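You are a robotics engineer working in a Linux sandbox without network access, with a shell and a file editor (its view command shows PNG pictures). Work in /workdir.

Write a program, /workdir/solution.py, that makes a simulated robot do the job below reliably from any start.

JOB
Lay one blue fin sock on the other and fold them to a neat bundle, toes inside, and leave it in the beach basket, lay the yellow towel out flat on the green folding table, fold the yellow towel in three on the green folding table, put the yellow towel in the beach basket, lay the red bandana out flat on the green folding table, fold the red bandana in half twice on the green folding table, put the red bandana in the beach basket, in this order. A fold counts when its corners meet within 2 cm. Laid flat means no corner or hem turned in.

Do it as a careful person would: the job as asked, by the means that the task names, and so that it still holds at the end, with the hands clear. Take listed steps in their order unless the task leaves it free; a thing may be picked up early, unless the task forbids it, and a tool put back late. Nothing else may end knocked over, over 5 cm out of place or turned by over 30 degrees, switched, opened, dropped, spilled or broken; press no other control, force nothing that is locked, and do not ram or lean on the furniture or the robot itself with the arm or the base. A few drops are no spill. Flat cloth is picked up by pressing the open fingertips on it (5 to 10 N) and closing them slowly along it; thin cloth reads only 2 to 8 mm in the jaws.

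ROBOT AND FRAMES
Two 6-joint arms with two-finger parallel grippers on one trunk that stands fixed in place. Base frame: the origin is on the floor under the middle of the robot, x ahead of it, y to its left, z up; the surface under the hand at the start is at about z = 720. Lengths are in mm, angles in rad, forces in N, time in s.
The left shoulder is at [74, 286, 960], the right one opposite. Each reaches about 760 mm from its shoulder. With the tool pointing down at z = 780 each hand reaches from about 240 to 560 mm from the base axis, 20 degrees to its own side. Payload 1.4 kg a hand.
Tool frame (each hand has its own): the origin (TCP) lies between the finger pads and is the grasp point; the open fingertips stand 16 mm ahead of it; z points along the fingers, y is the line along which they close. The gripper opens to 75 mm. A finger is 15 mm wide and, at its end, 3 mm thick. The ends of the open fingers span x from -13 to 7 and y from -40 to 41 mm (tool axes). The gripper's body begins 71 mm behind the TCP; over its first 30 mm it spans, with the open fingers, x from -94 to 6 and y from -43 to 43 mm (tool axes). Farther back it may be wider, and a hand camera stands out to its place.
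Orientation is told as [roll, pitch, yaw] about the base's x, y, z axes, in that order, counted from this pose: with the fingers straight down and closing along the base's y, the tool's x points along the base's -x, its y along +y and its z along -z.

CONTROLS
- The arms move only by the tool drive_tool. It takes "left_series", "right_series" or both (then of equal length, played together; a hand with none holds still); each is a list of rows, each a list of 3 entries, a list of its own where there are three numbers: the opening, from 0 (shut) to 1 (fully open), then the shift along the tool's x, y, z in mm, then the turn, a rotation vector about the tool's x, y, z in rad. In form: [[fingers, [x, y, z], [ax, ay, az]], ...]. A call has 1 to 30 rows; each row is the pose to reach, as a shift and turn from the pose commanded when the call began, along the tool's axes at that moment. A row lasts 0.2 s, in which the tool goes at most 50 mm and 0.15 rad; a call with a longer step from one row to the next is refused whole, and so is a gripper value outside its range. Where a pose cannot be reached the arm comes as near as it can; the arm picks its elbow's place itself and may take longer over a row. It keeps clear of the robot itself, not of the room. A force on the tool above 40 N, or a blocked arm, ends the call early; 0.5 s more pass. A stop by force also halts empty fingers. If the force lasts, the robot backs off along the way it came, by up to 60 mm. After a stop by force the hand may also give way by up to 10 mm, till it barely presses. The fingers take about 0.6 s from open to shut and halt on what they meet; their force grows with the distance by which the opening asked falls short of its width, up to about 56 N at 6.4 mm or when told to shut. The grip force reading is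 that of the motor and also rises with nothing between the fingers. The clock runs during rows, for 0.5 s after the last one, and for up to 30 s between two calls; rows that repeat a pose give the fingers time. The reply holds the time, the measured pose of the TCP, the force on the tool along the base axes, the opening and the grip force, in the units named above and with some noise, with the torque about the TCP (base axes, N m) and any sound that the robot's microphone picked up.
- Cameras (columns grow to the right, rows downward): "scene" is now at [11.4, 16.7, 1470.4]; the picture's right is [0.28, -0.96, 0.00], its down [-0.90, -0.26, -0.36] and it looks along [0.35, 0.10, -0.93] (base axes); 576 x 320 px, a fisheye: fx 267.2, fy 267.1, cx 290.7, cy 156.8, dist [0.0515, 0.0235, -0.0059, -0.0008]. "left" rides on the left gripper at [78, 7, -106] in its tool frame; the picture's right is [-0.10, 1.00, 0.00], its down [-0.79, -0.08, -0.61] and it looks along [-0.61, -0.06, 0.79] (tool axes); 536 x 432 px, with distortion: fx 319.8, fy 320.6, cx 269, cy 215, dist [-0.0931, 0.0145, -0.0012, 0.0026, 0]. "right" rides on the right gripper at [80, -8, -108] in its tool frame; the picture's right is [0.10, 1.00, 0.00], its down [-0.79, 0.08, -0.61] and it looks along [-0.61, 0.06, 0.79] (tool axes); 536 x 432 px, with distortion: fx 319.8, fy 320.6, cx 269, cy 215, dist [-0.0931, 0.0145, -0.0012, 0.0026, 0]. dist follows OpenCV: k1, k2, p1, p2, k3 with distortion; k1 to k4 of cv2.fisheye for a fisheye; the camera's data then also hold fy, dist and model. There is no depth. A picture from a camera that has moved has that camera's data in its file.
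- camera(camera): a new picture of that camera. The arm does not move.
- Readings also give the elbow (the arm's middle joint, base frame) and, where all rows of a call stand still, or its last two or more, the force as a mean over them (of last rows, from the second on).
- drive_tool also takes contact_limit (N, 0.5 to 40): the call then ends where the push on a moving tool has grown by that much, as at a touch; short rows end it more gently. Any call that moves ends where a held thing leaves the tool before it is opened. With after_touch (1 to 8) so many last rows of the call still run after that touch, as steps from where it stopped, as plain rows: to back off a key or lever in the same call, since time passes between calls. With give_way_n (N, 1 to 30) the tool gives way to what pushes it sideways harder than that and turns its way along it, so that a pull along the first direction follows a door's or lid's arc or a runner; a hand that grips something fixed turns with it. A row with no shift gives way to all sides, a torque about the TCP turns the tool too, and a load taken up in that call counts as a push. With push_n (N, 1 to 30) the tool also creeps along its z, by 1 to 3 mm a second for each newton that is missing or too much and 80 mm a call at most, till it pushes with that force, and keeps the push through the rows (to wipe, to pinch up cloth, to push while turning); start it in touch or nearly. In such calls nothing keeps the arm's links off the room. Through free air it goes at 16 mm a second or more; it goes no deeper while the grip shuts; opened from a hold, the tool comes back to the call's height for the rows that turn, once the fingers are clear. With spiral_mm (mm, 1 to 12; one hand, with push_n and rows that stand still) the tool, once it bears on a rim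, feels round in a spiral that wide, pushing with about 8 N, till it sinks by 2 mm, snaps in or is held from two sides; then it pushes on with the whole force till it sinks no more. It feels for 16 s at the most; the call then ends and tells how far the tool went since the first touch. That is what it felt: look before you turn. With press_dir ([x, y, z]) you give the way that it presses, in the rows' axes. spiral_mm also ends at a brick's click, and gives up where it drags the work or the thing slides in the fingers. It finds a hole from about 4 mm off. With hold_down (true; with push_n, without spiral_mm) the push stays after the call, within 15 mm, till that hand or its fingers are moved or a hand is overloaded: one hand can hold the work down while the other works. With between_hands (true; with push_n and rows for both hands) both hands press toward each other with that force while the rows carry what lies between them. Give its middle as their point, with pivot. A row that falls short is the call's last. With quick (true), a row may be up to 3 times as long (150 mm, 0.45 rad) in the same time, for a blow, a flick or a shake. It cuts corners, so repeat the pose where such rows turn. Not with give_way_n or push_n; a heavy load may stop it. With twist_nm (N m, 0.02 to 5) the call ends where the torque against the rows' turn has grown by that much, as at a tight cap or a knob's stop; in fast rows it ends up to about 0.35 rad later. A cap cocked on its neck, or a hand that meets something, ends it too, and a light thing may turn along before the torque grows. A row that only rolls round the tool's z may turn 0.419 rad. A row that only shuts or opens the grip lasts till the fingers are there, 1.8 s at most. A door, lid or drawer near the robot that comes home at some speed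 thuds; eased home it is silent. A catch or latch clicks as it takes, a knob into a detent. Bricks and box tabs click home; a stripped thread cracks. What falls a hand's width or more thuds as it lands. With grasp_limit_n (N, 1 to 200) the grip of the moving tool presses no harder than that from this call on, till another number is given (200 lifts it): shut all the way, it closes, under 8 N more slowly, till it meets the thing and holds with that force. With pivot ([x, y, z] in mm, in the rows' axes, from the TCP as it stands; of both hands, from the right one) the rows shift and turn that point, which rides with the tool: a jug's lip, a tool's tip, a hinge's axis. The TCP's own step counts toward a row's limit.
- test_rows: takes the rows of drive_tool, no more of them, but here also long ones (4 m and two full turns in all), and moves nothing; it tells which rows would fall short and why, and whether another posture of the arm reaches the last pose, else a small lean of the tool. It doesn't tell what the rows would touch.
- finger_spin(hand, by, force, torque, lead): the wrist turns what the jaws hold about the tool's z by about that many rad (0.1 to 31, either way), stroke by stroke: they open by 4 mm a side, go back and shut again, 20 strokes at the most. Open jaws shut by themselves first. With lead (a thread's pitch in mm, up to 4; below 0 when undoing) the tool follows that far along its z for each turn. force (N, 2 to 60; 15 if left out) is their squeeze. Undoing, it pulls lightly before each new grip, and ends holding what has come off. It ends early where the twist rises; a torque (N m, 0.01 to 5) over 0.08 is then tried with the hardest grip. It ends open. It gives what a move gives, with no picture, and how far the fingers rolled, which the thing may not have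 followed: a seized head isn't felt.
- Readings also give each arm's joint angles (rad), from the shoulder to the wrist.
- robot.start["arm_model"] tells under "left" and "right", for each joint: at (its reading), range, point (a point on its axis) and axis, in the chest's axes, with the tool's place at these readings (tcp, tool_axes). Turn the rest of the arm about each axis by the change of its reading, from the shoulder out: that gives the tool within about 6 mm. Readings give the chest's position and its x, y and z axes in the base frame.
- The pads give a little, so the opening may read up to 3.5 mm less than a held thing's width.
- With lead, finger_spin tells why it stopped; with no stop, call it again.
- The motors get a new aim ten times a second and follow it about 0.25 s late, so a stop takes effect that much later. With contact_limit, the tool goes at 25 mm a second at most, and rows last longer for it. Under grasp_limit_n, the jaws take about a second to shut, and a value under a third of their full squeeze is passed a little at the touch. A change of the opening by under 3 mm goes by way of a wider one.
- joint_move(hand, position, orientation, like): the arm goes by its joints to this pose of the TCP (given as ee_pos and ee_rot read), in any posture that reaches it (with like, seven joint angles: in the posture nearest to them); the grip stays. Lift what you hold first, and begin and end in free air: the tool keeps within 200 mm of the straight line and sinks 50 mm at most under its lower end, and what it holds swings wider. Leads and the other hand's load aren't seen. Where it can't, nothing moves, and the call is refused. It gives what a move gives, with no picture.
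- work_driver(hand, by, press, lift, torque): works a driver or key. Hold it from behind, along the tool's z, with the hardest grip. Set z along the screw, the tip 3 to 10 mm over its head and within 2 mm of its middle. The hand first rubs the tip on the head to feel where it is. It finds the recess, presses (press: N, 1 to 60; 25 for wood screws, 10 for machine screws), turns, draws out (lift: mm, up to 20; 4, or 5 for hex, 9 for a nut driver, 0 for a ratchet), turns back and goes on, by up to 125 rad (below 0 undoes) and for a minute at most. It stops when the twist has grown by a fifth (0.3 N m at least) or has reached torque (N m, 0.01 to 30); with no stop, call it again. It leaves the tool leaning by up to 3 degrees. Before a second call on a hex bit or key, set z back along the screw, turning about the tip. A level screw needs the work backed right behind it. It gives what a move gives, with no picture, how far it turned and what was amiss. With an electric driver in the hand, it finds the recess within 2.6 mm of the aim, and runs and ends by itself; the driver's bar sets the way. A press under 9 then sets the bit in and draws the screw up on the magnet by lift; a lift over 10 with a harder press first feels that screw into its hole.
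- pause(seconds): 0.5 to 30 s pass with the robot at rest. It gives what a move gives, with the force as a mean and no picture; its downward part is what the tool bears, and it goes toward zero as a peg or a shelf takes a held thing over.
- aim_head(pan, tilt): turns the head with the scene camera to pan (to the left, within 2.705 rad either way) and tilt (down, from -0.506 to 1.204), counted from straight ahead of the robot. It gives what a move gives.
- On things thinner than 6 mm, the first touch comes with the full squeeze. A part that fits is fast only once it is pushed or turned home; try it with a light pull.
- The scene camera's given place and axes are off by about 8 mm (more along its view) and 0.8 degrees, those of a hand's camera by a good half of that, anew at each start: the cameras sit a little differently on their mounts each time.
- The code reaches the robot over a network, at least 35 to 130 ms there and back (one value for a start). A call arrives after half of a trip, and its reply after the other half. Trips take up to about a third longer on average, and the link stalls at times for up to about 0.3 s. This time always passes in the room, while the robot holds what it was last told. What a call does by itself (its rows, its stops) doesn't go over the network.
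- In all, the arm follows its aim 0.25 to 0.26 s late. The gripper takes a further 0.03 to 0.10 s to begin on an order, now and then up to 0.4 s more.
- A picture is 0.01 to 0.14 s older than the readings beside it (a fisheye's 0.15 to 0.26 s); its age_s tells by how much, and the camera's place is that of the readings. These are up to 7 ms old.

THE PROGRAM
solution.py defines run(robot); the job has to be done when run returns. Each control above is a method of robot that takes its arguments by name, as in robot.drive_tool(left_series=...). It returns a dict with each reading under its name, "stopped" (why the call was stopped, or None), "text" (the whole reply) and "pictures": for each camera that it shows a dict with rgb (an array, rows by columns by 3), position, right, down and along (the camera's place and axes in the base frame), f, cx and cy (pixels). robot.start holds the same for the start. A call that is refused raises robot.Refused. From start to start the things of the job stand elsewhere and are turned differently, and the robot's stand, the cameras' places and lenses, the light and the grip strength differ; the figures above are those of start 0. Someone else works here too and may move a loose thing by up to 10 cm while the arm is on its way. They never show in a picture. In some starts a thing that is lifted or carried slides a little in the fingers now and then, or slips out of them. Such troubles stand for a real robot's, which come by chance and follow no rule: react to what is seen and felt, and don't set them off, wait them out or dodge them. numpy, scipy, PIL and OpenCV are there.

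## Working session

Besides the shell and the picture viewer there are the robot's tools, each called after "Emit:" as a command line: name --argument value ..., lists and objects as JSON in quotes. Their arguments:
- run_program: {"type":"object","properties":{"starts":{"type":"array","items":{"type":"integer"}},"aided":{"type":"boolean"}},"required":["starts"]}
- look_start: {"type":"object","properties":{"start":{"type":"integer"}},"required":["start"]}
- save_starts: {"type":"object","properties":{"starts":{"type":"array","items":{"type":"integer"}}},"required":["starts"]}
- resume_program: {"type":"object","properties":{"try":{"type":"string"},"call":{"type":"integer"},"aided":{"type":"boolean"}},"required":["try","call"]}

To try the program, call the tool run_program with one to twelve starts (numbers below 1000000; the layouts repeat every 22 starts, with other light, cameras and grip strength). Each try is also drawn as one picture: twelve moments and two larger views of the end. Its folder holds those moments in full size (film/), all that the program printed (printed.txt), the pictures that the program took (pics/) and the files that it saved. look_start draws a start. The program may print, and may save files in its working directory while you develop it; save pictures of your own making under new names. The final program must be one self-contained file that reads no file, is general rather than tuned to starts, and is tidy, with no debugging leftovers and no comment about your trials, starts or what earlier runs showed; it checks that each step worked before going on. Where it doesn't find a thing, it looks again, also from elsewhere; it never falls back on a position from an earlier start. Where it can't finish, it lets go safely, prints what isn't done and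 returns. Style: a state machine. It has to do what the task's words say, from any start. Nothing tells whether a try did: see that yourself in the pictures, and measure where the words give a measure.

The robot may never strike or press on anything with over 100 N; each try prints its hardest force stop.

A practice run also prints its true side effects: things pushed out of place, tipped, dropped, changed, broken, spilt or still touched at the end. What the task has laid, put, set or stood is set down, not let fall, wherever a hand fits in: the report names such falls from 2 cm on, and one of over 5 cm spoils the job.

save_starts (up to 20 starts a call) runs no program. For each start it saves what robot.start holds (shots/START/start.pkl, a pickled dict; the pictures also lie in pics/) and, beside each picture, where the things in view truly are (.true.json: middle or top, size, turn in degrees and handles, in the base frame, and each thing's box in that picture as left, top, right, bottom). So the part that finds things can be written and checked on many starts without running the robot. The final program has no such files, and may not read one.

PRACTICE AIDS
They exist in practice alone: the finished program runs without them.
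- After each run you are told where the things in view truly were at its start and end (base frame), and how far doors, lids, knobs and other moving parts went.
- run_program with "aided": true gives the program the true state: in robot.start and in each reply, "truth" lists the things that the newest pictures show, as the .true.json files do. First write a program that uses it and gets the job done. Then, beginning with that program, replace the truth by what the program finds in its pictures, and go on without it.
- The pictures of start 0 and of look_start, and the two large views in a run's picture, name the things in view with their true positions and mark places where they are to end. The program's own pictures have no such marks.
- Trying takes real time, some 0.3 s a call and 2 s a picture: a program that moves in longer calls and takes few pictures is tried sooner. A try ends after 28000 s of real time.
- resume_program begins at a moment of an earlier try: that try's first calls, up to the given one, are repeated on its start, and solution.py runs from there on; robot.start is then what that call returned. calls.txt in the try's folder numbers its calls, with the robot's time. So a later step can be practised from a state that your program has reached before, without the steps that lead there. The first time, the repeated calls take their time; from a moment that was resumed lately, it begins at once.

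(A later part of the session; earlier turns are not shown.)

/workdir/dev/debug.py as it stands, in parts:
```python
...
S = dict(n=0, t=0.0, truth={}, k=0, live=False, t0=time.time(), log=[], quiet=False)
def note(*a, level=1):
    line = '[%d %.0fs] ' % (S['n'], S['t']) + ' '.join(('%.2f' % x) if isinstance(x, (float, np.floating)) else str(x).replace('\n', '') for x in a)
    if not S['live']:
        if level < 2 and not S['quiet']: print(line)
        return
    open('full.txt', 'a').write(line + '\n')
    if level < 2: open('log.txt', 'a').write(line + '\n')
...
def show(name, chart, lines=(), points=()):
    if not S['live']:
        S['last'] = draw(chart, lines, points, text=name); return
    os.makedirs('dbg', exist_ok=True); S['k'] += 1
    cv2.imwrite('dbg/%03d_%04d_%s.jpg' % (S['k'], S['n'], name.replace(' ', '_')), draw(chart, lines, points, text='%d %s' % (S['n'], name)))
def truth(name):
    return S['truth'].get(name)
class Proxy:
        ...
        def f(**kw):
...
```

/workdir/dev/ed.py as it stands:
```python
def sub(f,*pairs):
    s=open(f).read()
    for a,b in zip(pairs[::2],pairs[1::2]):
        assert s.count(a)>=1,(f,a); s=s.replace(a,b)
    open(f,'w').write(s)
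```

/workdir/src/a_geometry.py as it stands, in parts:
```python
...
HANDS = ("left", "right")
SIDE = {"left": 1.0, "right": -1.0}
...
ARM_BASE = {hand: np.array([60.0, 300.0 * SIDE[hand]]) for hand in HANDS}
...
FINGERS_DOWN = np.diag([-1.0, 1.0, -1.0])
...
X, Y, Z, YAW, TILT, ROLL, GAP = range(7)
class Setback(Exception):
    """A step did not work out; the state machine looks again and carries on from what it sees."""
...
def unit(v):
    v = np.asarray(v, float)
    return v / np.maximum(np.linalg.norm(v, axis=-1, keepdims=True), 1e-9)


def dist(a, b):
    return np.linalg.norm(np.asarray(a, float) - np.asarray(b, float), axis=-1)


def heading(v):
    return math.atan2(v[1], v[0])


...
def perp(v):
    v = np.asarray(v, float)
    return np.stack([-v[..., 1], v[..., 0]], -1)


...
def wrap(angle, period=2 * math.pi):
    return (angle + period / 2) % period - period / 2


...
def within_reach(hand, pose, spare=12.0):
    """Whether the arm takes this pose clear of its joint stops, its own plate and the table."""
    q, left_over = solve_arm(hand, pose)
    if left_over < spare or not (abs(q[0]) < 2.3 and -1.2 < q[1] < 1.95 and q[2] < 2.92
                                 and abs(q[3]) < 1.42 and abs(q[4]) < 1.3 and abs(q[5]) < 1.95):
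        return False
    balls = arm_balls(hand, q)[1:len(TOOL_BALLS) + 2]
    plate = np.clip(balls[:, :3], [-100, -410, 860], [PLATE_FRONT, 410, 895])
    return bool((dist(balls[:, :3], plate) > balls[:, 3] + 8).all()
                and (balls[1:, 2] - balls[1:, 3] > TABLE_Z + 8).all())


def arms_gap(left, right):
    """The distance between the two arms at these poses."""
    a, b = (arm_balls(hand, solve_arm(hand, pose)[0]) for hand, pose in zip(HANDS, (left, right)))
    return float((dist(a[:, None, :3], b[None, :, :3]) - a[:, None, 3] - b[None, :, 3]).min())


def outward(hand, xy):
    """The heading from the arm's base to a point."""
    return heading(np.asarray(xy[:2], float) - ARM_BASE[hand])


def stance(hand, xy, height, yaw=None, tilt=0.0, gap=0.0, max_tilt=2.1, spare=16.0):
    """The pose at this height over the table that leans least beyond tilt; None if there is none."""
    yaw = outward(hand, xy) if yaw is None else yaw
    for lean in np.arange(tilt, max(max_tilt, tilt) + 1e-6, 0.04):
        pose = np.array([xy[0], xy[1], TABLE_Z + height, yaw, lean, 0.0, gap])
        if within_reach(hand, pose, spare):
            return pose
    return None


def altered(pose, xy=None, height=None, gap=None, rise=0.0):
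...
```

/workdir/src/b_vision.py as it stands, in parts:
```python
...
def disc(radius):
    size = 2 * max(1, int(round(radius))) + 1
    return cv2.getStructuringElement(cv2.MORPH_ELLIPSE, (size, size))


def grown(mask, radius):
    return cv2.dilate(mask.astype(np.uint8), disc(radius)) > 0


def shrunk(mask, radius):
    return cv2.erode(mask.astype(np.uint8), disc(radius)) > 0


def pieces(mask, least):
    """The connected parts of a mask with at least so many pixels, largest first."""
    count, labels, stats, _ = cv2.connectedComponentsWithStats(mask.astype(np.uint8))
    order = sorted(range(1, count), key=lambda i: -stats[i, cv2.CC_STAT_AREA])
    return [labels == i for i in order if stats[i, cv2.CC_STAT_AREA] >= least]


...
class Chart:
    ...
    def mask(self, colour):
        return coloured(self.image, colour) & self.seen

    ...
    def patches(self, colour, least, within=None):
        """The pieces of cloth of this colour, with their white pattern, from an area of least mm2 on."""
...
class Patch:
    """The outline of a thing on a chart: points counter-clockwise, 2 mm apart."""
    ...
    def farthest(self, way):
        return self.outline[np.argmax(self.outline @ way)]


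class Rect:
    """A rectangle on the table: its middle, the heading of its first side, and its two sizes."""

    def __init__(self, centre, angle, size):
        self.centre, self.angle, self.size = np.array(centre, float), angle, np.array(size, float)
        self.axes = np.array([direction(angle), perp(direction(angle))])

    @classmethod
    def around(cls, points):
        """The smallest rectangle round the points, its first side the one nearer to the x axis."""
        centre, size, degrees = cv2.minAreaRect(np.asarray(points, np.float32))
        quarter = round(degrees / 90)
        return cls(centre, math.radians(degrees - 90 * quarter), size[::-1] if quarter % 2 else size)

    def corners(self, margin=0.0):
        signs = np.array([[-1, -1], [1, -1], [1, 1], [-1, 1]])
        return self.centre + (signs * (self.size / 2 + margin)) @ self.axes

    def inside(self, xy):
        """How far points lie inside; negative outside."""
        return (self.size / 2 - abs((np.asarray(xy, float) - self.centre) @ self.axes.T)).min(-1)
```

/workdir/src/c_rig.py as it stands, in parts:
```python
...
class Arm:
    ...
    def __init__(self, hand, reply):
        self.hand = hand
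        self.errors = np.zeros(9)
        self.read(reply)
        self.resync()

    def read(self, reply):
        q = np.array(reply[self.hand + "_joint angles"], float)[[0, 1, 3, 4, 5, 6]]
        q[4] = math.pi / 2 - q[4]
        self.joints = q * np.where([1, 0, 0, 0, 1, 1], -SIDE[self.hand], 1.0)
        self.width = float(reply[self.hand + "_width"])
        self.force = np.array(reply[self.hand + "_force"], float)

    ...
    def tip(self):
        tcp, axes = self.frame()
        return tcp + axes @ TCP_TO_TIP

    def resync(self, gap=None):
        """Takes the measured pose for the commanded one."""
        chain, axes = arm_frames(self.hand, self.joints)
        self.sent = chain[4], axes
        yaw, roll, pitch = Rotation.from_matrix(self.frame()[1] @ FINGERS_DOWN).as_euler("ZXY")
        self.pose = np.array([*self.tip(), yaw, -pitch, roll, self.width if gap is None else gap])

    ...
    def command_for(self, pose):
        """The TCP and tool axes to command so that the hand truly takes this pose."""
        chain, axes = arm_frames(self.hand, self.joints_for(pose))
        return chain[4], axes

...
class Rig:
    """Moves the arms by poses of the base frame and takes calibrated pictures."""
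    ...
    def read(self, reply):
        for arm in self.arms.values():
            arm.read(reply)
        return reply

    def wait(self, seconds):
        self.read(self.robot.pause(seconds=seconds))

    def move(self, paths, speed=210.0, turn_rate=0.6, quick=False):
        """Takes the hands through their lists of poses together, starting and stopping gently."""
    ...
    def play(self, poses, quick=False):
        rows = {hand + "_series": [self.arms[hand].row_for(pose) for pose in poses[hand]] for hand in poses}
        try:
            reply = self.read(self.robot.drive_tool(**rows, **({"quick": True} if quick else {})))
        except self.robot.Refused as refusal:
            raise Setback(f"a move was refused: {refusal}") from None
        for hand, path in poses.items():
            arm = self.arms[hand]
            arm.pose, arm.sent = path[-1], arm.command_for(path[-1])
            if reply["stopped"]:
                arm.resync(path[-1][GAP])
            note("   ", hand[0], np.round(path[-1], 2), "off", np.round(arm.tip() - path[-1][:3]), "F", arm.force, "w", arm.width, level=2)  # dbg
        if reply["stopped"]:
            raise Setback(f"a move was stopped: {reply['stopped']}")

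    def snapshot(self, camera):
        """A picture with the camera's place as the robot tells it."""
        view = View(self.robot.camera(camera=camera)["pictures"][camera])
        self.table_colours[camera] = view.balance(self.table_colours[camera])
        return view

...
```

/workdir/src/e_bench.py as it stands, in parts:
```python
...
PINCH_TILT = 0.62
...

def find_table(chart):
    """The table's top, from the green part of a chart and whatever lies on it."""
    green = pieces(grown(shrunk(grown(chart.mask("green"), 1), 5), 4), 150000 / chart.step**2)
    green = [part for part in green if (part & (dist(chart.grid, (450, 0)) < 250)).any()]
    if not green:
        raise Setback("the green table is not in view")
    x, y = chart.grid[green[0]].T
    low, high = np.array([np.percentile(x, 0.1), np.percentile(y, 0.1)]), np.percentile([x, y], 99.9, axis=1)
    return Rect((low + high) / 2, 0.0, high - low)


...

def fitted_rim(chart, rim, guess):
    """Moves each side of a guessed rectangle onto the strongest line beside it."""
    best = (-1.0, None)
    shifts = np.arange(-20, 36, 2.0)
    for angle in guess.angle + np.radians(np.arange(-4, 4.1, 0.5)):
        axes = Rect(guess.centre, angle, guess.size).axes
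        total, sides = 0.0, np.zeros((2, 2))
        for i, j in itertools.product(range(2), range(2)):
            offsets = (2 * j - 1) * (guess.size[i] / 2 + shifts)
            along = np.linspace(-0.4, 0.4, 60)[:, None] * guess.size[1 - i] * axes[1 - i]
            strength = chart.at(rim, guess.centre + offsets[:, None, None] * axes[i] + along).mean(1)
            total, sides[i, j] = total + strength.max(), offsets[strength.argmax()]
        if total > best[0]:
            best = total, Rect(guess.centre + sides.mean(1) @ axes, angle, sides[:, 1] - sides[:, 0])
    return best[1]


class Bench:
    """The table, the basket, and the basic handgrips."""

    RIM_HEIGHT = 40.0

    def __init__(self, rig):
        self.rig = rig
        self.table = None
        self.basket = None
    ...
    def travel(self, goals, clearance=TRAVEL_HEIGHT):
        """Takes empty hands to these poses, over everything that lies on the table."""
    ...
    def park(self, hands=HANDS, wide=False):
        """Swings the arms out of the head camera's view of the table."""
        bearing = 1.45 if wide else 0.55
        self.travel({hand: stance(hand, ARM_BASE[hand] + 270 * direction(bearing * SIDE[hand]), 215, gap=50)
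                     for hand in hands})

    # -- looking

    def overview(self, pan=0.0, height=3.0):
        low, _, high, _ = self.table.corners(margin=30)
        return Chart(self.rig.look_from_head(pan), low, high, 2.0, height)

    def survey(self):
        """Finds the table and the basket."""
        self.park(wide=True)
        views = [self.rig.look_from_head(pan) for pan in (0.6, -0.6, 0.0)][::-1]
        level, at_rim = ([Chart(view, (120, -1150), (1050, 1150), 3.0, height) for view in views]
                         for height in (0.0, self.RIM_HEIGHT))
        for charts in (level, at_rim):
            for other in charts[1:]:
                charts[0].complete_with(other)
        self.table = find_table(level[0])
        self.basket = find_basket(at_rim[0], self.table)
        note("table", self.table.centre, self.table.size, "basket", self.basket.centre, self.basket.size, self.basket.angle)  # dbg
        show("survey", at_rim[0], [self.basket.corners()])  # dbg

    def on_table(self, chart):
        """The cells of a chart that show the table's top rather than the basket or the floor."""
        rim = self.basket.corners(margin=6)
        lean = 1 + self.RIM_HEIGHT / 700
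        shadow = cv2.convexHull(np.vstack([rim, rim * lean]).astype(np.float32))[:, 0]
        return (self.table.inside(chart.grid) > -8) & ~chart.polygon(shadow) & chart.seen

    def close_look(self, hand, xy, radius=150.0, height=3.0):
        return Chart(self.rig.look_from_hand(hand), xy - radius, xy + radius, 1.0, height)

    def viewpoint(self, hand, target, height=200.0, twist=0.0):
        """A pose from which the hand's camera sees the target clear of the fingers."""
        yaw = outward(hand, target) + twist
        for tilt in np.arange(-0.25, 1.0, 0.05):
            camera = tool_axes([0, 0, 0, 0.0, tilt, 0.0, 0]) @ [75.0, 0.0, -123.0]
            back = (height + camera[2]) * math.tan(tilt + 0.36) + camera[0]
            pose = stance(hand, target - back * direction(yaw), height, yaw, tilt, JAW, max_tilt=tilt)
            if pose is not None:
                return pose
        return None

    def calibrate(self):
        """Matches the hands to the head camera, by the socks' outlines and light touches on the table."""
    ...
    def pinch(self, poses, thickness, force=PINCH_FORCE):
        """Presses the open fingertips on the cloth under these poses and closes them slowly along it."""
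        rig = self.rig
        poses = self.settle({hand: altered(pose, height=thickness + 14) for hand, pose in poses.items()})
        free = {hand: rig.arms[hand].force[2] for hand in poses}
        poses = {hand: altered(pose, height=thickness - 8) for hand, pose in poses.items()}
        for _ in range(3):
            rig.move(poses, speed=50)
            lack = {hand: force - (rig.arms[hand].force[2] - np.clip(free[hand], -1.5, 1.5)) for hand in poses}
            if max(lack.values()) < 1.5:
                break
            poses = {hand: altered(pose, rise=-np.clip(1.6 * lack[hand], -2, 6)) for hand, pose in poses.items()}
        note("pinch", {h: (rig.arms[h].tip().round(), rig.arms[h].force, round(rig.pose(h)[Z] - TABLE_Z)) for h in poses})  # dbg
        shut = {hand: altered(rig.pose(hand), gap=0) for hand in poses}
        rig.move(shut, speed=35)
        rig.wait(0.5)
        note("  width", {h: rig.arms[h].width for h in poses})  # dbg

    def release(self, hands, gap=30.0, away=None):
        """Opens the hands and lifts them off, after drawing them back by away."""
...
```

View /workdir/tmp/a.png

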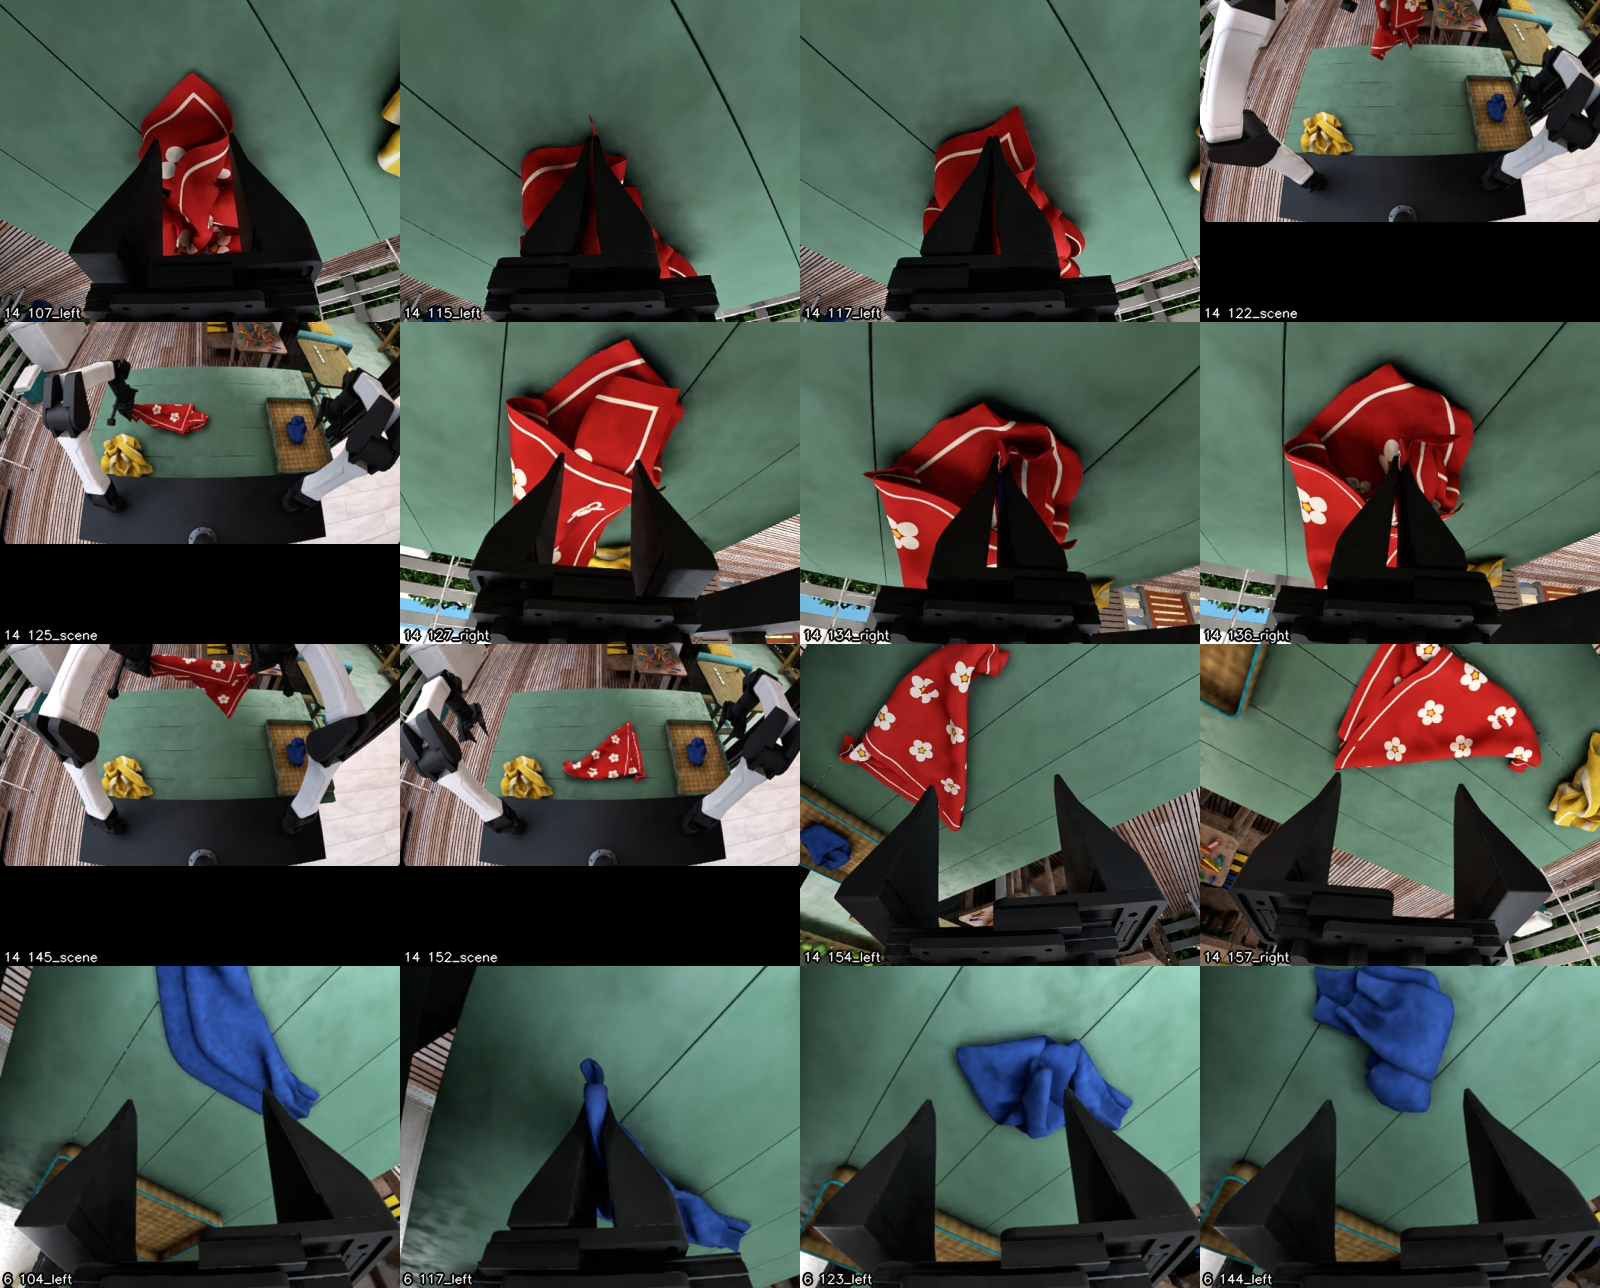

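```bash
cd /workdir; grep " off " runs/006_start14/full.txt | sed -n '1,60p' | awk 'NR%4==0' | W=120 dev/lg; python3 - <<'EOF'
import sys; sys.path.insert(0,'dev')
from ed import sub
sub('src/a_geometry.py',
"[-100, -410, 860]","[-100, -410, 0]","balls[:, 3] + 8).all()","balls[:, 3] + 14).all()",
'''    """The pose at this height over the table that leans least beyond tilt; None if there is none."""''',
'''    """The pose at this height over the table that leans most nearly by tilt; None if there is none."""''',
'''    for lean in np.arange(tilt, max(max_tilt, tilt) + 1e-6, 0.04):
''','''    leans = tilt + 0.04 * np.array(sorted(range(-30, 54), key=abs))
    for lean in leans[(leans <= max(max_tilt, tilt)) & (leans >= min(min_tilt, tilt))]:
''',"max_tilt=2.1, spare","max_tilt=2.1, min_tilt=-0.4, spare")
sub('src/c_rig.py',
'''        for hand, path in poses.items():
            arm = self.arms[hand]
            arm.pose, arm.sent = path[-1], arm.command_for(path[-1])
            if reply["stopped"]:
                arm.resync(path[-1][GAP])
''','''        trouble = reply["stopped"] or ("out of reach" if "out of reach" in reply["text"] else None)
        for hand, path in poses.items():
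            arm = self.arms[hand]
            arm.pose, arm.sent = path[-1], arm.command_for(path[-1])
            if trouble:
                arm.resync(path[-1][GAP])
                arm.anchored = False
''','''        if reply["stopped"]:
            raise Setback(f"a move was stopped: {reply['stopped']}")
''','''        if trouble:
            raise Setback(f"a move fell short: {trouble}")

    def anchor(self, hand):
        """Commands the present pose outright, since rows only ever count from the last command."""
        arm = self.arms[hand]
        if not arm.anchored:
            tcp, axes = arm.sent
            angles = Rotation.from_matrix(axes @ FINGERS_DOWN).as_euler("xyz")
            try:
                self.read(self.robot.joint_move(hand=hand, position=tcp.tolist(), orientation=angles.tolist()))
                arm.anchored = True
            except self.robot.Refused:
                arm.resync(arm.pose[GAP])
            note("anchor", hand, arm.anchored, arm.tip() - arm.pose[:3])  # dbg
''',"        self.errors = np.zeros(9)\n","        self.errors = np.zeros(9)\n        self.anchored = False\n")
s=open('src/e_bench.py').read()
a=s.index("def find_table"); b=s.index("def fitted_rim")
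s=s[:a]+'''def run_through(flags, index):
    """The first and last index of the longest run of true flags that comes near index."""
    labels, count = ndimage.label(flags)
    runs = [np.nonzero(labels == i + 1)[0] for i in range(count)]
    runs = [run for run in runs if run[0] - 30 < index < run[-1] + 30 and len(run) > 100]
    if not runs:
        raise Setback("the green table is not in view")
    return max(runs, key=len)[[0, -1]]


def find_table(chart, basket):
    """The table's top, as far as it is seen, up to the basket's outer side."""
    green = chart.mask("green")
    xs, ys = chart.grid[0, :, 0], chart.grid[:, 0, 1]
    near, far = run_through(green[abs(ys) < 400].mean(0) > 0.25, np.searchsorted(xs, 400))
    side = np.sign(basket.centre[1])
    covered = (green | (basket.inside(chart.grid) > -25))[:, near:far].mean(1) > 0.15
    right, left = run_through(covered & (side * ys < (side * basket.corners()[:, 1]).max()), np.searchsorted(ys, 0))
    low, high = np.array([xs[near], ys[right]]), np.array([xs[far], ys[left]])
    return Rect((low + high) / 2, 0.0, high - low)


def find_basket(chart):
    """The basket's teal rim round its weave, on a chart drawn at the rim's height."""
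    r, g, b = cv2.GaussianBlur(chart.image, (0, 0), 1).transpose(2, 0, 1)
    teal = (b - r) / (r + g + b + 0.3) * chart.seen
    rim = cv2.GaussianBlur(np.clip(cv2.morphologyEx(teal, cv2.MORPH_TOPHAT, disc(12 / chart.step)), 0, 0.15),
                           (0, 0), 4 / chart.step) * shrunk(chart.seen, 3)
    weave = shrunk(grown(chart.mask("tan"), 1), 1)
    parts = pieces(grown(shrunk(weave, 20 / chart.step), 20 / chart.step), 45000 / chart.step**2)
    guesses = [Rect.around(chart.grid[part]) for part in parts]
    fits = [fitted_rim(chart, rim, guess) for guess in guesses if guess.size.max() < 600]
    strength, basket = max(fits, key=lambda fit: fit[0], default=(0.0, None))
    note("rim", [round(f[0], 3) for f in fits])  # dbg
    if strength < 0.08:
        raise Setback("the basket is not in view")
    return basket


'''+s[b:]
open('src/e_bench.py','w').write(s)
sub('src/e_bench.py',"    return best[1]","    return best",
'''        self.table = find_table(level[0])
        self.basket = find_basket(at_rim[0], self.table)
''','''        self.basket = find_basket(at_rim[0])
        self.table = find_table(level[0], self.basket)
''',"[self.basket.corners()])","[self.basket.corners(), self.table.corners()])",
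'''                     for hand in hands})
''','''                     for hand in hands})
        for hand in hands:
            self.rig.anchor(hand)
''',"JAW, max_tilt=tilt)","JAW, max_tilt=tilt, min_tilt=tilt)",
'''        shut = {hand: altered(rig.pose(hand), gap=0) for hand in poses}
        rig.move(shut, speed=35)
        rig.wait(0.5)
''','''        rig.play({hand: [altered(rig.pose(hand), gap=share * pose[GAP]) for share in (0.75, 0.5, 0.25, 0.0)]
                  for hand, pose in poses.items()})
''',
'''class Bench:''','''def pinch_pose(hand, xy, closing, gap, slack=0.8):
    """The handiest pose that pinches at xy with jaws closing along closing, give or take slack (rad)."""
    best = (math.inf, None)
    if dist(xy, ARM_BASE[hand]) > 690:
        return None
    for off in sorted(np.arange(-slack, slack + 0.01, 0.2), key=abs):
        for flip in (0.5, -0.5):
            twist = wrap(heading(closing) + flip * math.pi + off - outward(hand, xy))
            if abs(twist) < 1.9 and abs(off) + 0.1 * abs(twist) < best[0]:
                pose = stance(hand, xy, 0, outward(hand, xy) + twist, gap=gap, max_tilt=PINCH_TILT)
                if pose is not None and within_reach(hand, altered(pose, height=70), 6.0):
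                    cost = abs(off) + 0.1 * abs(twist) + 0.6 * abs(pose[TILT])
                    best = min(best, (cost, pose), key=lambda option: option[0])
    return best[1]


class Bench:''')
sub('src/b_vision.py','''        return self.outline[np.argmax(self.outline @ way)]
''','''        return self.outline[np.argmax(self.outline @ way)]

    def corners(self, leg=34.0, widest=2.3):
        """The places where the outline comes to a point."""
        ring, count = self.outline, len(self.outline)
        k = int(leg / self.SPACING)
        before, after = unit(ring - np.roll(ring, k, 0)), unit(np.roll(ring, -k, 0) - ring)
        turn = np.arctan2((perp(before) * after).sum(1), (before * after).sum(1))
        peaks = (turn == ndimage.maximum_filter1d(turn, k, mode="wrap")) & (turn > math.pi - widest)
        peaks &= ndimage.minimum_filter1d(self.real, k, mode="wrap")
        return [Corner(*(ring[(i + way * np.arange(count // 2)) % count] for way in (1, -1)), k)
                for i in np.nonzero(peaks)[0] if count > 4 * k]


class Corner:
    """A point of an outline, with the two straight edges that leave it."""

    def __init__(self, onward, backward, k):
        self.edges, self.lengths, anchors, self.crook = [], [], [], 0.0
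        for side in (onward, backward):
            leg = side[3:k + 1]
            way = np.linalg.eigh(np.cov(leg.T))[1][:, 1]
            way = way * np.sign(way @ (leg[-1] - leg[0]))
            off = abs((side - leg.mean(0)) @ perp(way))
            strays = np.nonzero(off[k:] > 3 + 0.16 * np.arange(len(off) - k))[0]
            self.edges.append(way)
            self.lengths.append(Patch.SPACING * (k + strays[0] if len(strays) else len(side)))
            self.crook = max(self.crook, off[3:k + 1].max())
            anchors.append(leg.mean(0))
        self.angle = math.acos(np.clip(self.edges[0] @ self.edges[1], -1, 1))
        self.inward = unit(self.edges[0] + self.edges[1])
        normals = perp(self.edges)
        meet = np.linalg.lstsq(normals, (normals * anchors).sum(1), rcond=None)[0]
        self.blunt = float(dist(meet, onward[0]))
        self.point = meet if self.blunt < 7 else onward[0]

    def squareness(self):
        """How much this looks like one of the cloth's own corners lying free, from 0 to 1."""
        flaws = (self.angle - math.pi / 2) / 0.3, self.crook / 2.5, self.blunt / 9
        return math.exp(-0.5 * sum(flaw**2 for flaw in flaws))
''')
EOF
cat > dev/common.py <<'EOF'
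import debug, traceback, pickle
START=int(os.getcwd().split('start')[-1].split('_')[0]) if 'start' in os.getcwd() else -1
def corners(name): return np.array(debug.truth(name)[0]['own_corners'])
def snap(b,name,pan=0.0):
    c=b.overview(pan); show(name,c,[],[np.array(t['own_corners']) for k in('yellow','red','blue') for t in debug.truth(k) or []]); return c
def setup(robot):
    b=Bench(Rig(robot)); f=f'/workdir/dev/cache/{START}.pkl'
    if os.path.exists(f):
        b.rig.mounts,E,b.table,b.basket=pickle.load(open(f,'rb')); b.table=Rect(*b.table); b.basket=Rect(*b.basket)
        for h,a in b.rig.arms.items(): a.errors=E[h]; a.resync()
        b.park()
    else:
        b.survey(); b.calibrate(); b.survey()
        pickle.dump((b.rig.mounts,{h:a.errors for h,a in b.rig.arms.items()},*[(r.centre,r.angle,r.size) for r in (b.table,b.basket)]),open(f,'wb'))
    return b
def toss(b,xy,to=None,h=None,z=0):
    to=b.basket.centre-[70,0] if to is None else to
    h=h or ('right' if b.basket.centre[1]<0 else 'left'); p=stance(h,xy,z,gap=60); b.travel({h:altered(p,height=60)}); b.rig.move({h:altered(p,height=z-6)},speed=120); b.rig.play({h:[altered(p,height=z-6,gap=0)]})
    q=stance(h,to,250); b.rig.move({h:[altered(p,height=250,gap=0),q,stance(h,to,60)]},speed=240); b.rig.move({h:altered(b.rig.pose(h),gap=60)})
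def run(robot):
    robot=debug.Proxy(robot)
    try: experiment(robot)
    except Exception: note(traceback.format_exc()[-600:].replace('\n',' | ').replace('  ','').replace('^','').replace('~',''))
    note('real',debug.time.time()-debug.S['t0'])
EOF
mkdir -p dev/cache; sed -i "s#src + '\\\\n\\\\n' + open(sys.argv\[1\]).read()#src + '\\\\n\\\\n' + open('/workdir/dev/common.py').read() + open(sys.argv[1]).read()#" dev/build.py
cat > dev/exp2.py <<'EOF'
def tid(name,p):
    d=dist(corners(name)[:,:2],p); return int(d.argmin()) if d.min()<22 else None
def spot(h,c,mode):
    if mode=='across': return pinch_pose(h,c.point+24*c.inward,perp(c.inward),40)
    return pinch_pose(h,c.point+24*c.inward,c.inward,36)
def grip(b,h,c,name,mode):
    rig=b.rig; p=spot(h,c,mode); b.travel({h:altered(p,height=75,gap=70)})
    ch=b.close_look(h,c.point); cs=[k for q in ch.patches(name,1500) for k in q.corners()]
    k=min(cs,key=lambda k:dist(k.point,c.point),default=c)
    if dist(k.point,c.point)<30 and spot(h,k,mode) is not None: p=spot(h,k,mode)
    note('corner',c.point,k.point,'sq',c.squareness(),k.squareness(),k.angle,k.crook,k.blunt,'true',corners(name)[dist(corners(name)[:,:2],k.point).argmin()],'pose',p,'dyaw',wrap(p[YAW]-heading(k.inward)))
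    show('grip',ch,[],[k.point,p[:2],corners(name)])
    rig.move({h:altered(p,height=50)}); b.pinch({h:p},5 if name=='yellow' else 2); rig.snapshot(h)
    rig.move({h:altered(p,height=80,gap=0)},speed=100); rig.snapshot(h)
    d=dist(corners(name),rig.arms[h].tip()); note('held',rig.arms[h].width,d)
    return int(d.argmin()) if d.min()<45 else None
def experiment(robot):
    b=setup(robot); rig=b.rig; snap(b,'s')
    name,mode={11:('yellow','across'),10:('yellow','along'),6:('yellow','across'),14:('red','across'),4:('red','along'),20:('red','across')}[START]
    for t in debug.truth('blue'): toss(b,np.array(t['centre'][:2])-[0,15])
    holder=None; hid=None
    for it in range(7):
        b.park([h for h in HANDS if h!=holder]); ch=b.overview(); P=ch.patches(name,3000,b.on_table(ch))[0]
        opts=[]
        for c in P.corners():
            for h in HANDS:
                if h!=holder and spot(h,c,mode) is not None and (holder is None or arms_gap(*[(rig.pose(x) if x==holder else spot(h,c,mode)) for x in HANDS])>20):
                    i=tid(name,c.point)
                    opts.append((c.squareness()+(i is not None and i!=hid)+0.7*(None not in(i,hid) and (i-hid)%2==1)-dist(c.point,ARM_BASE[h])/5000,h,c,i))
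        show('opts',ch,[P.outline],[[o[2].point for o in opts],corners(name)]); note('opts',[(round(o[0],2),o[1][0],o[3]) for o in opts])
        _,h,c,i=max(opts,key=lambda o:o[0]); i=grip(b,h,c,name,mode)
        if i is None and rig.arms[h].width<0.35: b.release([h]); continue
        if holder and None not in(i,hid) and ((i-hid)%2==1 or it>3): break
        if holder: rig.move({holder:altered(rig.pose(holder),height=20)}); b.release([holder]); b.park([holder])
        holder,hid=h,i; s=SIDE[h]
        rig.move({h:[stance(h,rig.pose(h)[:2],250) if rig.pose(h)[0]>330 else altered(rig.pose(h),height=200),stance(h,(430,-120*s),620)]},speed=240); rig.snapshot('scene')
        note('hang',rig.arms[h].width,dist(corners(name),rig.arms[h].tip()))
        rig.move({h:[stance(h,(420,60*s),330),stance(h,(410,250*s),70)]},speed=200)
    d=200
    while d<700:
        rig.move({h:stance(h,(500,SIDE[h]*d/2),500,yaw=-0.5*SIDE[h]) for h in HANDS})
        m=dist(*[a.tip() for a in rig.arms.values()]); note('stretch',d,m,[(a.force,a.width) for a in rig.arms.values()])
        if d-m>14: break
        d+=30
    d=m; snap(b,'stretched'); C=corners(name); note(C,dist(C,np.roll(C,1,0)))
    rig.move({h:[stance(h,(x,SIDE[h]*d/2),z,yaw=-0.5*SIDE[h]) for x,z in((620,470),(430,200),(280,30),(250,8))] for h in HANDS},speed=180)
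    b.release(HANDS); b.park(); snap(b,'laid'); C=corners(name); note(C,dist(C,np.roll(C,1,0)),debug.truth(name)[0]['lies_open'])
    for h in HANDS:
        b.travel({h:b.viewpoint(h,np.array([340,80*SIDE[h]]),220)}); rig.snapshot(h); b.park([h])
EOF
python3 dev/build.py dev/exp2.py; tail -c 300 dev/build.py
```

```text
[16 18s] l [381.1 32.79 950 -1.66 0.15 0 75 ] off [-1 0 2] F [-1 1.3 -0.5] w 75.00
[28 30s] l [329 166 745 -0.46 0 0 10 ] off [2 3 4] F [-0.1 0.5 1.2] w 10.50
[32 35s] l [567 126 715 -0.33 0.45 0 10 ] off [0 -1 10] F [-0.2 0 2.7] w 10.50
[40 46s] r [364.9 -122.08 950 1.45 0 0 75 ] off [-2 1 -3] F [-0.3 0.9 0.1] w 73.70
[50 56s] r [267 -246 715 0.26 0 0 10 ] off [-1 1 3] F [-0.6 0.3 9.7] w 9.10
[54 61s] r [569 -122 708 0.34 0.45 0 10 ] off [1 2 15] F [-2.3 0.1 5.3] w 9.10
[66 78s] r [380 11 760 0.77 0 0 60 ] off [-2 0 1] F [-1.3 -0.8 0.6] w 60.30
[70 81s] r [382.68 11.45 709.84 0.77 0 0 60 ] off [-2 2 16] F [-3.7 -3.7 7.4] w 60.30
[75 109s] r [399.98 -475.04 855 -0.48 0.12 0 33.9 ] off [-1 1 -5] F [-1.2 0.5 -1.6] w 34.50
[79 114s] r [374.19 -168.81 714 0.4 0 0 60 ] off [0 4 9] F [-0.5 0.8 5 ] w 59.20
[84 130s] r [399.98 -475.04 780 -0.48 0.12 0 33.7 ] off [-2 1 3] F [-0.7 0.5 -0.9] w 33.70
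[89 137s] l [501.84 201.81 790 1 0 0 44 ] off [-1 -1 1] F [0.8 -0.1 0.3] w 43.50
[94 142s] l [501.84 201.81 702.72 1 0 0 44 ] off [1 -2 18] F [-0.7 0.3 7.1] w 43.50
[104 162s] l [400 300 846 0 0 0 0] off [-2 -2 0] F [-1 0 -1.2] w 0.40
[111 170s] r [485.09 10.44 709.04 1.86 0.28 0 44 ] off [2 5 18] F [2.1 1.6 6.1] w 44.10
 "import os\nos.environ['OMP_NUM_THREADS']=os.environ['OPENBLAS_NUM_THREADS']='1'\nimport sys; sys.path.insert(0,'/workdir/dev')\n" + src + '\n\n' + open('/workdir/dev/common.py').read() + open(sys.argv[1]).read()
    compile(out, 'solution.py', 'exec'); open('/workdir/solution.py', 'w').write(out)
```

Emit:
run_program --starts '[11,10,6,14,4,20]' --aided true

```text
start 11: the program ran to its end; ended at 362 s after 232 calls; force stops 0; side effects: none; picture: runs/007_start11/film.png
truly, at the start (base frame, mm): beach basket top [400.0, -450.0, 724.0], turned -90.0 degrees; blue fin sock middle [380.0, 26.0, 723.0], its own corners (two of the hem, then the upper outer ends) [[229.0, 134.0, 726.0], [343.0, -50.0, 722.0], [566.0, -33.0, 723.0], [556.0, 42.0, 726.0]], the middle of its top edge [359.0, 47.0, 722.0], 100% lying open; blue fin sock middle [375.0, -151.0, 723.0], its own corners (two of the hem, then the upper outer ends) [[254.0, -9.0, 726.0], [320.0, -215.0, 722.0], [541.0, -253.0, 723.0], [549.0, -178.0, 726.0]], the middle of its top edge [359.0, -125.0, 722.0], 100% lying open; yellow towel middle [371.0, 385.0, 742.0], its own corners [[331.0, 431.0, 723.0], [430.0, 495.0, 723.0], [468.0, 427.0, 732.0], [237.0, 355.0, 723.0]], 26% lying open; green folding table top [500.0, -40.0, 720.0], turned -90.0 degrees; red bandana middle [637.0, 309.0, 747.0], its own corners [[650.0, 316.0, 721.0], [589.0, 158.0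, 728.0], [738.0, 309.0, 721.0], [660.0, 460.0, 725.0]], 17% lying open
truly, at the end (base frame, mm): beach basket top [396.0, -443.0, 724.0], turned -90.0 degrees; blue fin sock middle [328.0, -438.0, 739.0], its own corners (two of the hem, then the upper outer ends) [[342.0, -427.0, 725.0], [269.0, -417.0, 725.0], [353.0, -467.0, 725.0], [363.0, -488.0, 726.0]], the middle of its top edge [340.0, -428.0, 759.0], 31% lying open; blue fin sock middle [334.0, -447.0, 764.0], its own corners (two of the hem, then the upper outer ends) [[346.0, -414.0, 767.0], [272.0, -455.0, 753.0], [356.0, -487.0, 745.0], [403.0, -460.0, 725.0]], the middle of its top edge [325.0, -403.0, 788.0], 37% lying open; yellow towel middle [439.0, -134.0, 736.0], its own corners [[502.0, -222.0, 725.0], [392.0, -243.0, 723.0], [477.0, -96.0, 724.0], [394.0, 65.0, 723.0]], 36% lying open; green folding table top [500.0, -40.0, 720.0], turned -90.0 degrees; red bandana middle [637.0, 309.0, 747.0], its own corners [[650.0, 316.0, 721.0], [589.0, 158.0, 728.0], [738.0, 309.0, 721.0], [660.0, 460.0, 725.0]], 17% lying open; beach basket middle [396.0, -443.0, 740.0], turned -90.0 degrees

start 10: the program ran to its end; ended at 176 s after 130 calls; force stops 0; side effects: none; picture: runs/007_start10/film.png
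truly, at the start (base frame, mm): beach basket top [430.0, -433.0, 724.0], turned 95.0 degrees; blue fin sock middle [380.0, 26.0, 723.0], its own corners (two of the hem, then the upper outer ends) [[229.0, 134.0, 726.0], [343.0, -49.0, 722.0], [566.0, -33.0, 723.0], [556.0, 42.0, 726.0]], the middle of its top edge [359.0, 47.0, 722.0], 100% lying open; blue fin sock middle [375.0, -150.0, 723.0], its own corners (two of the hem, then the upper outer ends) [[254.0, -9.0, 726.0], [320.0, -215.0, 722.0], [541.0, -253.0, 723.0], [549.0, -178.0, 726.0]], the middle of its top edge [359.0, -125.0, 722.0], 100% lying open; yellow towel middle [305.0, 377.0, 743.0], its own corners [[246.0, 403.0, 723.0], [316.0, 511.0, 723.0], [367.0, 453.0, 729.0], [214.0, 265.0, 754.0]], 26% lying open; green folding table top [500.0, -40.0, 720.0], turned -90.0 degrees; red bandana middle [618.0, 401.0, 751.0], its own corners [[635.0, 414.0, 721.0], [557.0, 276.0, 723.0], [682.0, 418.0, 742.0], [634.0, 536.0, 721.0]], 14% lying open
truly, at the end (base frame, mm): blue fin sock middle [369.0, -429.0, 739.0], its own corners (two of the hem, then the upper outer ends) [[383.0, -451.0, 725.0], [310.0, -419.0, 725.0], [376.0, -471.0, 726.0], [372.0, -483.0, 727.0]], the middle of its top edge [377.0, -384.0, 755.0], 32% lying open; blue fin sock middle [365.0, -429.0, 769.0], its own corners (two of the hem, then the upper outer ends) [[383.0, -388.0, 745.0], [299.0, -446.0, 745.0], [411.0, -448.0, 755.0], [372.0, -462.0, 761.0]], the middle of its top edge [361.0, -431.0, 789.0], 32% lying open; yellow towel middle [359.0, -2.0, 726.0], its own corners [[180.0, -210.0, 730.0], [385.0, -236.0, 723.0], [504.0, 240.0, 724.0], [232.0, 239.0, 723.0]], 83% lying open; green folding table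 top [500.0, -40.0, 720.0], turned -90.0 degrees; red bandana middle [618.0, 401.0, 751.0], its own corners [[635.0, 414.0, 721.0], [557.0, 276.0, 723.0], [682.0, 418.0, 742.0], [634.0, 536.0, 721.0]], 14% lying open; beach basket middle [430.0, -433.0, 740.0], turned 95.0 degrees

start 6: the program ran to its end; ended at 160 s after 107 calls; force stops 0; side effects: beach towel is still touched; picture: runs/007_start6/film.png
truly, at the start (base frame, mm): beach basket top [477.0, -447.0, 724.0], turned -92.0 degrees; blue fin sock middle [380.0, 26.0, 723.0], its own corners (two of the hem, then the upper outer ends) [[229.0, 134.0, 726.0], [343.0, -50.0, 722.0], [566.0, -33.0, 723.0], [556.0, 42.0, 726.0]], the middle of its top edge [359.0, 47.0, 722.0], 100% lying open; blue fin sock middle [375.0, -151.0, 723.0], its own corners (two of the hem, then the upper outer ends) [[254.0, -9.0, 726.0], [320.0, -215.0, 722.0], [541.0, -253.0, 723.0], [549.0, -178.0, 726.0]], the middle of its top edge [359.0, -125.0, 722.0], 100% lying open; yellow towel middle [391.0, 384.0, 742.0], its own corners [[342.0, 403.0, 723.0], [410.0, 524.0, 723.0], [455.0, 465.0, 731.0], [322.0, 236.0, 734.0]], 25% lying open; green folding table top [500.0, -40.0, 720.0], turned -90.0 degrees; red bandana middle [680.0, 348.0, 756.0], its own corners [[709.0, 350.0, 721.0], [583.0, 249.0, 729.0], [731.0, 330.0, 728.0], [754.0, 475.0, 721.0]], 13% lying open
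truly, at the end (base frame, mm): blue fin sock middle [422.0, -436.0, 765.0], its own corners (two of the hem, then the upper outer ends) [[444.0, -443.0, 741.0], [352.0, -464.0, 746.0], [451.0, -464.0, 743.0], [437.0, -488.0, 753.0]], the middle of its top edge [416.0, -437.0, 784.0], 36% lying open; yellow towel middle [449.0, 97.0, 747.0], its own corners [[421.0, -30.0, 723.0], [447.0, -75.0, 723.0], [446.0, 206.0, 723.0], [410.0, 255.0, 757.0]], 32% lying open; green folding table top [500.0, -40.0, 720.0], turned -90.0 degrees; red bandana middle [680.0, 348.0, 756.0], its own corners [[709.0, 350.0, 721.0], [583.0, 249.0, 729.0], [731.0, 330.0, 728.0], [754.0, 475.0, 721.0]], 13% lying open; beach basket middle [477.0, -447.0, 740.0], turned -92.0 degrees

start 14: the program ran to its end; ended at 178 s after 123 calls; force stops 0; side effects: bandana is still touched; picture: runs/007_start14/film.png
truly, at the start (base frame, mm): beach basket top [390.0, -473.0, 724.0], turned 90.0 degrees; blue fin sock middle [380.0, 26.0, 723.0], its own corners (two of the hem, then the upper outer ends) [[229.0, 134.0, 726.0], [343.0, -49.0, 722.0], [566.0, -33.0, 723.0], [556.0, 42.0, 726.0]], the middle of its top edge [359.0, 47.0, 722.0], 100% lying open; blue fin sock middle [375.0, -150.0, 723.0], its own corners (two of the hem, then the upper outer ends) [[254.0, -9.0, 726.0], [320.0, -215.0, 722.0], [541.0, -253.0, 723.0], [549.0, -178.0, 726.0]], the middle of its top edge [359.0, -125.0, 722.0], 100% lying open; yellow towel middle [283.0, 346.0, 742.0], its own corners [[235.0, 385.0, 723.0], [328.0, 464.0, 724.0], [380.0, 411.0, 734.0], [218.0, 207.0, 727.0]], 26% lying open; green folding table top [500.0, -40.0, 720.0], turned -90.0 degrees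; red bandana middle [571.0, 309.0, 749.0], its own corners [[593.0, 307.0, 721.0], [491.0, 185.0, 722.0], [617.0, 322.0, 721.0], [634.0, 451.0, 721.0]], 15% lying open
truly, at the end (base frame, mm): blue fin sock middle [341.0, -474.0, 761.0], its own corners (two of the hem, then the upper outer ends) [[358.0, -459.0, 735.0], [277.0, -474.0, 741.0], [370.0, -488.0, 734.0], [347.0, -522.0, 732.0]], the middle of its top edge [334.0, -446.0, 788.0], 39% lying open; yellow towel middle [283.0, 346.0, 742.0], its own corners [[235.0, 385.0, 723.0], [328.0, 464.0, 724.0], [380.0, 411.0, 734.0], [218.0, 207.0, 727.0]], 26% lying open; green folding table top [500.0, -40.0, 720.0], turned -90.0 degrees; red bandana middle [365.0, 90.0, 741.0], its own corners [[344.0, 75.0, 723.0], [334.0, -81.0, 722.0], [451.0, 125.0, 721.0], [413.0, 241.0, 779.0]], 30% lying open; beach basket middle [390.0, -473.0, 740.0], turned 90.0 degrees

start 4: the program ran to its end; ended at 344 s after 222 calls; force stops 0; side effects: none; picture: runs/007_start4/film.png
truly, at the start (base frame, mm): beach basket top [562.0, -427.0, 724.0], turned -94.0 degrees; blue fin sock middle [380.0, 26.0, 723.0], its own corners (two of the hem, then the upper outer ends) [[229.0, 134.0, 726.0], [343.0, -50.0, 722.0], [566.0, -33.0, 723.0], [556.0, 42.0, 726.0]], the middle of its top edge [359.0, 47.0, 722.0], 100% lying open; blue fin sock middle [375.0, -151.0, 723.0], its own corners (two of the hem, then the upper outer ends) [[254.0, -9.0, 726.0], [320.0, -215.0, 722.0], [541.0, -253.0, 723.0], [549.0, -178.0, 726.0]], the middle of its top edge [359.0, -125.0, 722.0], 100% lying open; yellow towel middle [327.0, 296.0, 741.0], its own corners [[275.0, 336.0, 723.0], [360.0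, 420.0, 724.0], [409.0, 360.0, 731.0], [205.0, 237.0, 723.0]], 26% lying open; green folding table top [500.0, -40.0, 720.0], turned -90.0 degrees; red bandana middle [604.0, 299.0, 749.0], its own corners [[623.0, 312.0, 721.0], [528.0, 172.0, 731.0], [669.0, 329.0, 733.0], [685.0, 436.0, 721.0]], 15% lying open
truly, at the end (base frame, mm): blue fin sock middle [499.0, -423.0, 738.0], its own corners (two of the hem, then the upper outer ends) [[531.0, -400.0, 725.0], [428.0, -425.0, 750.0], [526.0, -437.0, 725.0], [515.0, -457.0, 726.0]], the middle of its top edge [510.0, -429.0, 748.0], 31% lying open; blue fin sock middle [502.0, -396.0, 762.0], its own corners (two of the hem, then the upper outer ends) [[531.0, -436.0, 754.0], [429.0, -411.0, 753.0], [543.0, -436.0, 744.0], [513.0, -440.0, 775.0]], the middle of its top edge [494.0, -373.0, 774.0], 31% lying open; yellow towel middle [328.0, 296.0, 741.0], its own corners [[275.0, 336.0, 723.0], [359.0, 420.0, 724.0], [411.0, 360.0, 731.0], [209.0, 240.0, 723.0]], 27% lying open; green folding table top [500.0, -40.0, 720.0], turned -90.0 degrees; red bandana middle [398.0, 29.0, 727.0], its own corners [[558.0, -142.0, 723.0], [254.0, -125.0, 739.0], [277.0, 102.0, 739.0], [513.0, 168.0, 721.0]], 61% lying open; beach basket middle [562.0, -428.0, 740.0], turned -94.0 degrees

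start 20: the program ran to its end; ended at 399 s after 242 calls; force stops 0; side effects: none; picture: runs/007_start20/film.png
truly, at the start (base frame, mm): beach basket top [400.0, -550.0, 724.0], turned -90.0 degrees; blue fin sock middle [380.0, -74.0, 723.0], its own corners (two of the hem, then the upper outer ends) [[229.0, 34.0, 726.0], [343.0, -149.0, 722.0], [566.0, -133.0, 723.0], [556.0, -58.0, 726.0]], the middle of its top edge [359.0, -53.0, 722.0], 100% lying open; blue fin sock middle [375.0, -250.0, 723.0], its own corners (two of the hem, then the upper outer ends) [[254.0, -109.0, 726.0], [320.0, -315.0, 722.0], [541.0, -353.0, 723.0], [549.0, -278.0, 726.0]], the middle of its top edge [359.0, -225.0, 722.0], 100% lying open; yellow towel middle [291.0, 246.0, 741.0], its own corners [[247.0, 288.0, 723.0], [345.0, 362.0, 723.0], [383.0, 293.0, 732.0], [153.0, 191.0, 731.0]], 28% lying open; green folding table top [500.0, -140.0, 720.0], turned -90.0 degrees; red bandana middle [570.0, 242.0, 742.0], its own corners [[569.0, 250.0, 721.0], [473.0, 127.0, 724.0], [643.0, 222.0, 728.0], [616.0, 394.0, 725.0]], 23% lying open
truly, at the end (base frame, mm): beach basket top [400.0, -550.0, 724.0], turned -90.0 degrees; blue fin sock middle [335.0, -542.0, 736.0], its own corners (two of the hem, then the upper outer ends) [[352.0, -552.0, 725.0], [274.0, -514.0, 736.0], [338.0, -591.0, 726.0], [384.0, -568.0, 725.0]], the middle of its top edge [358.0, -490.0, 729.0], 36% lying open; blue fin sock middle [339.0, -546.0, 763.0], its own corners (two of the hem, then the upper outer ends) [[364.0, -541.0, 737.0], [290.0, -561.0, 749.0], [366.0, -587.0, 755.0], [384.0, -523.0, 741.0]], the middle of its top edge [343.0, -528.0, 774.0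], 36% lying open; yellow towel middle [281.0, 244.0, 740.0], its own corners [[230.0, 281.0, 723.0], [329.0, 379.0, 723.0], [384.0, 289.0, 732.0], [152.0, 190.0, 729.0]], 29% lying open; green folding table top [500.0, -140.0, 720.0], turned -90.0 degrees; red bandana middle [462.0, -336.0, 739.0], its own corners [[553.0, -263.0, 722.0], [240.0, -346.0, 747.0], [569.0, -288.0, 745.0], [607.0, -350.0, 725.0]], 28% lying open; beach basket middle [400.0, -550.0, 740.0], turned -90.0 degrees
```

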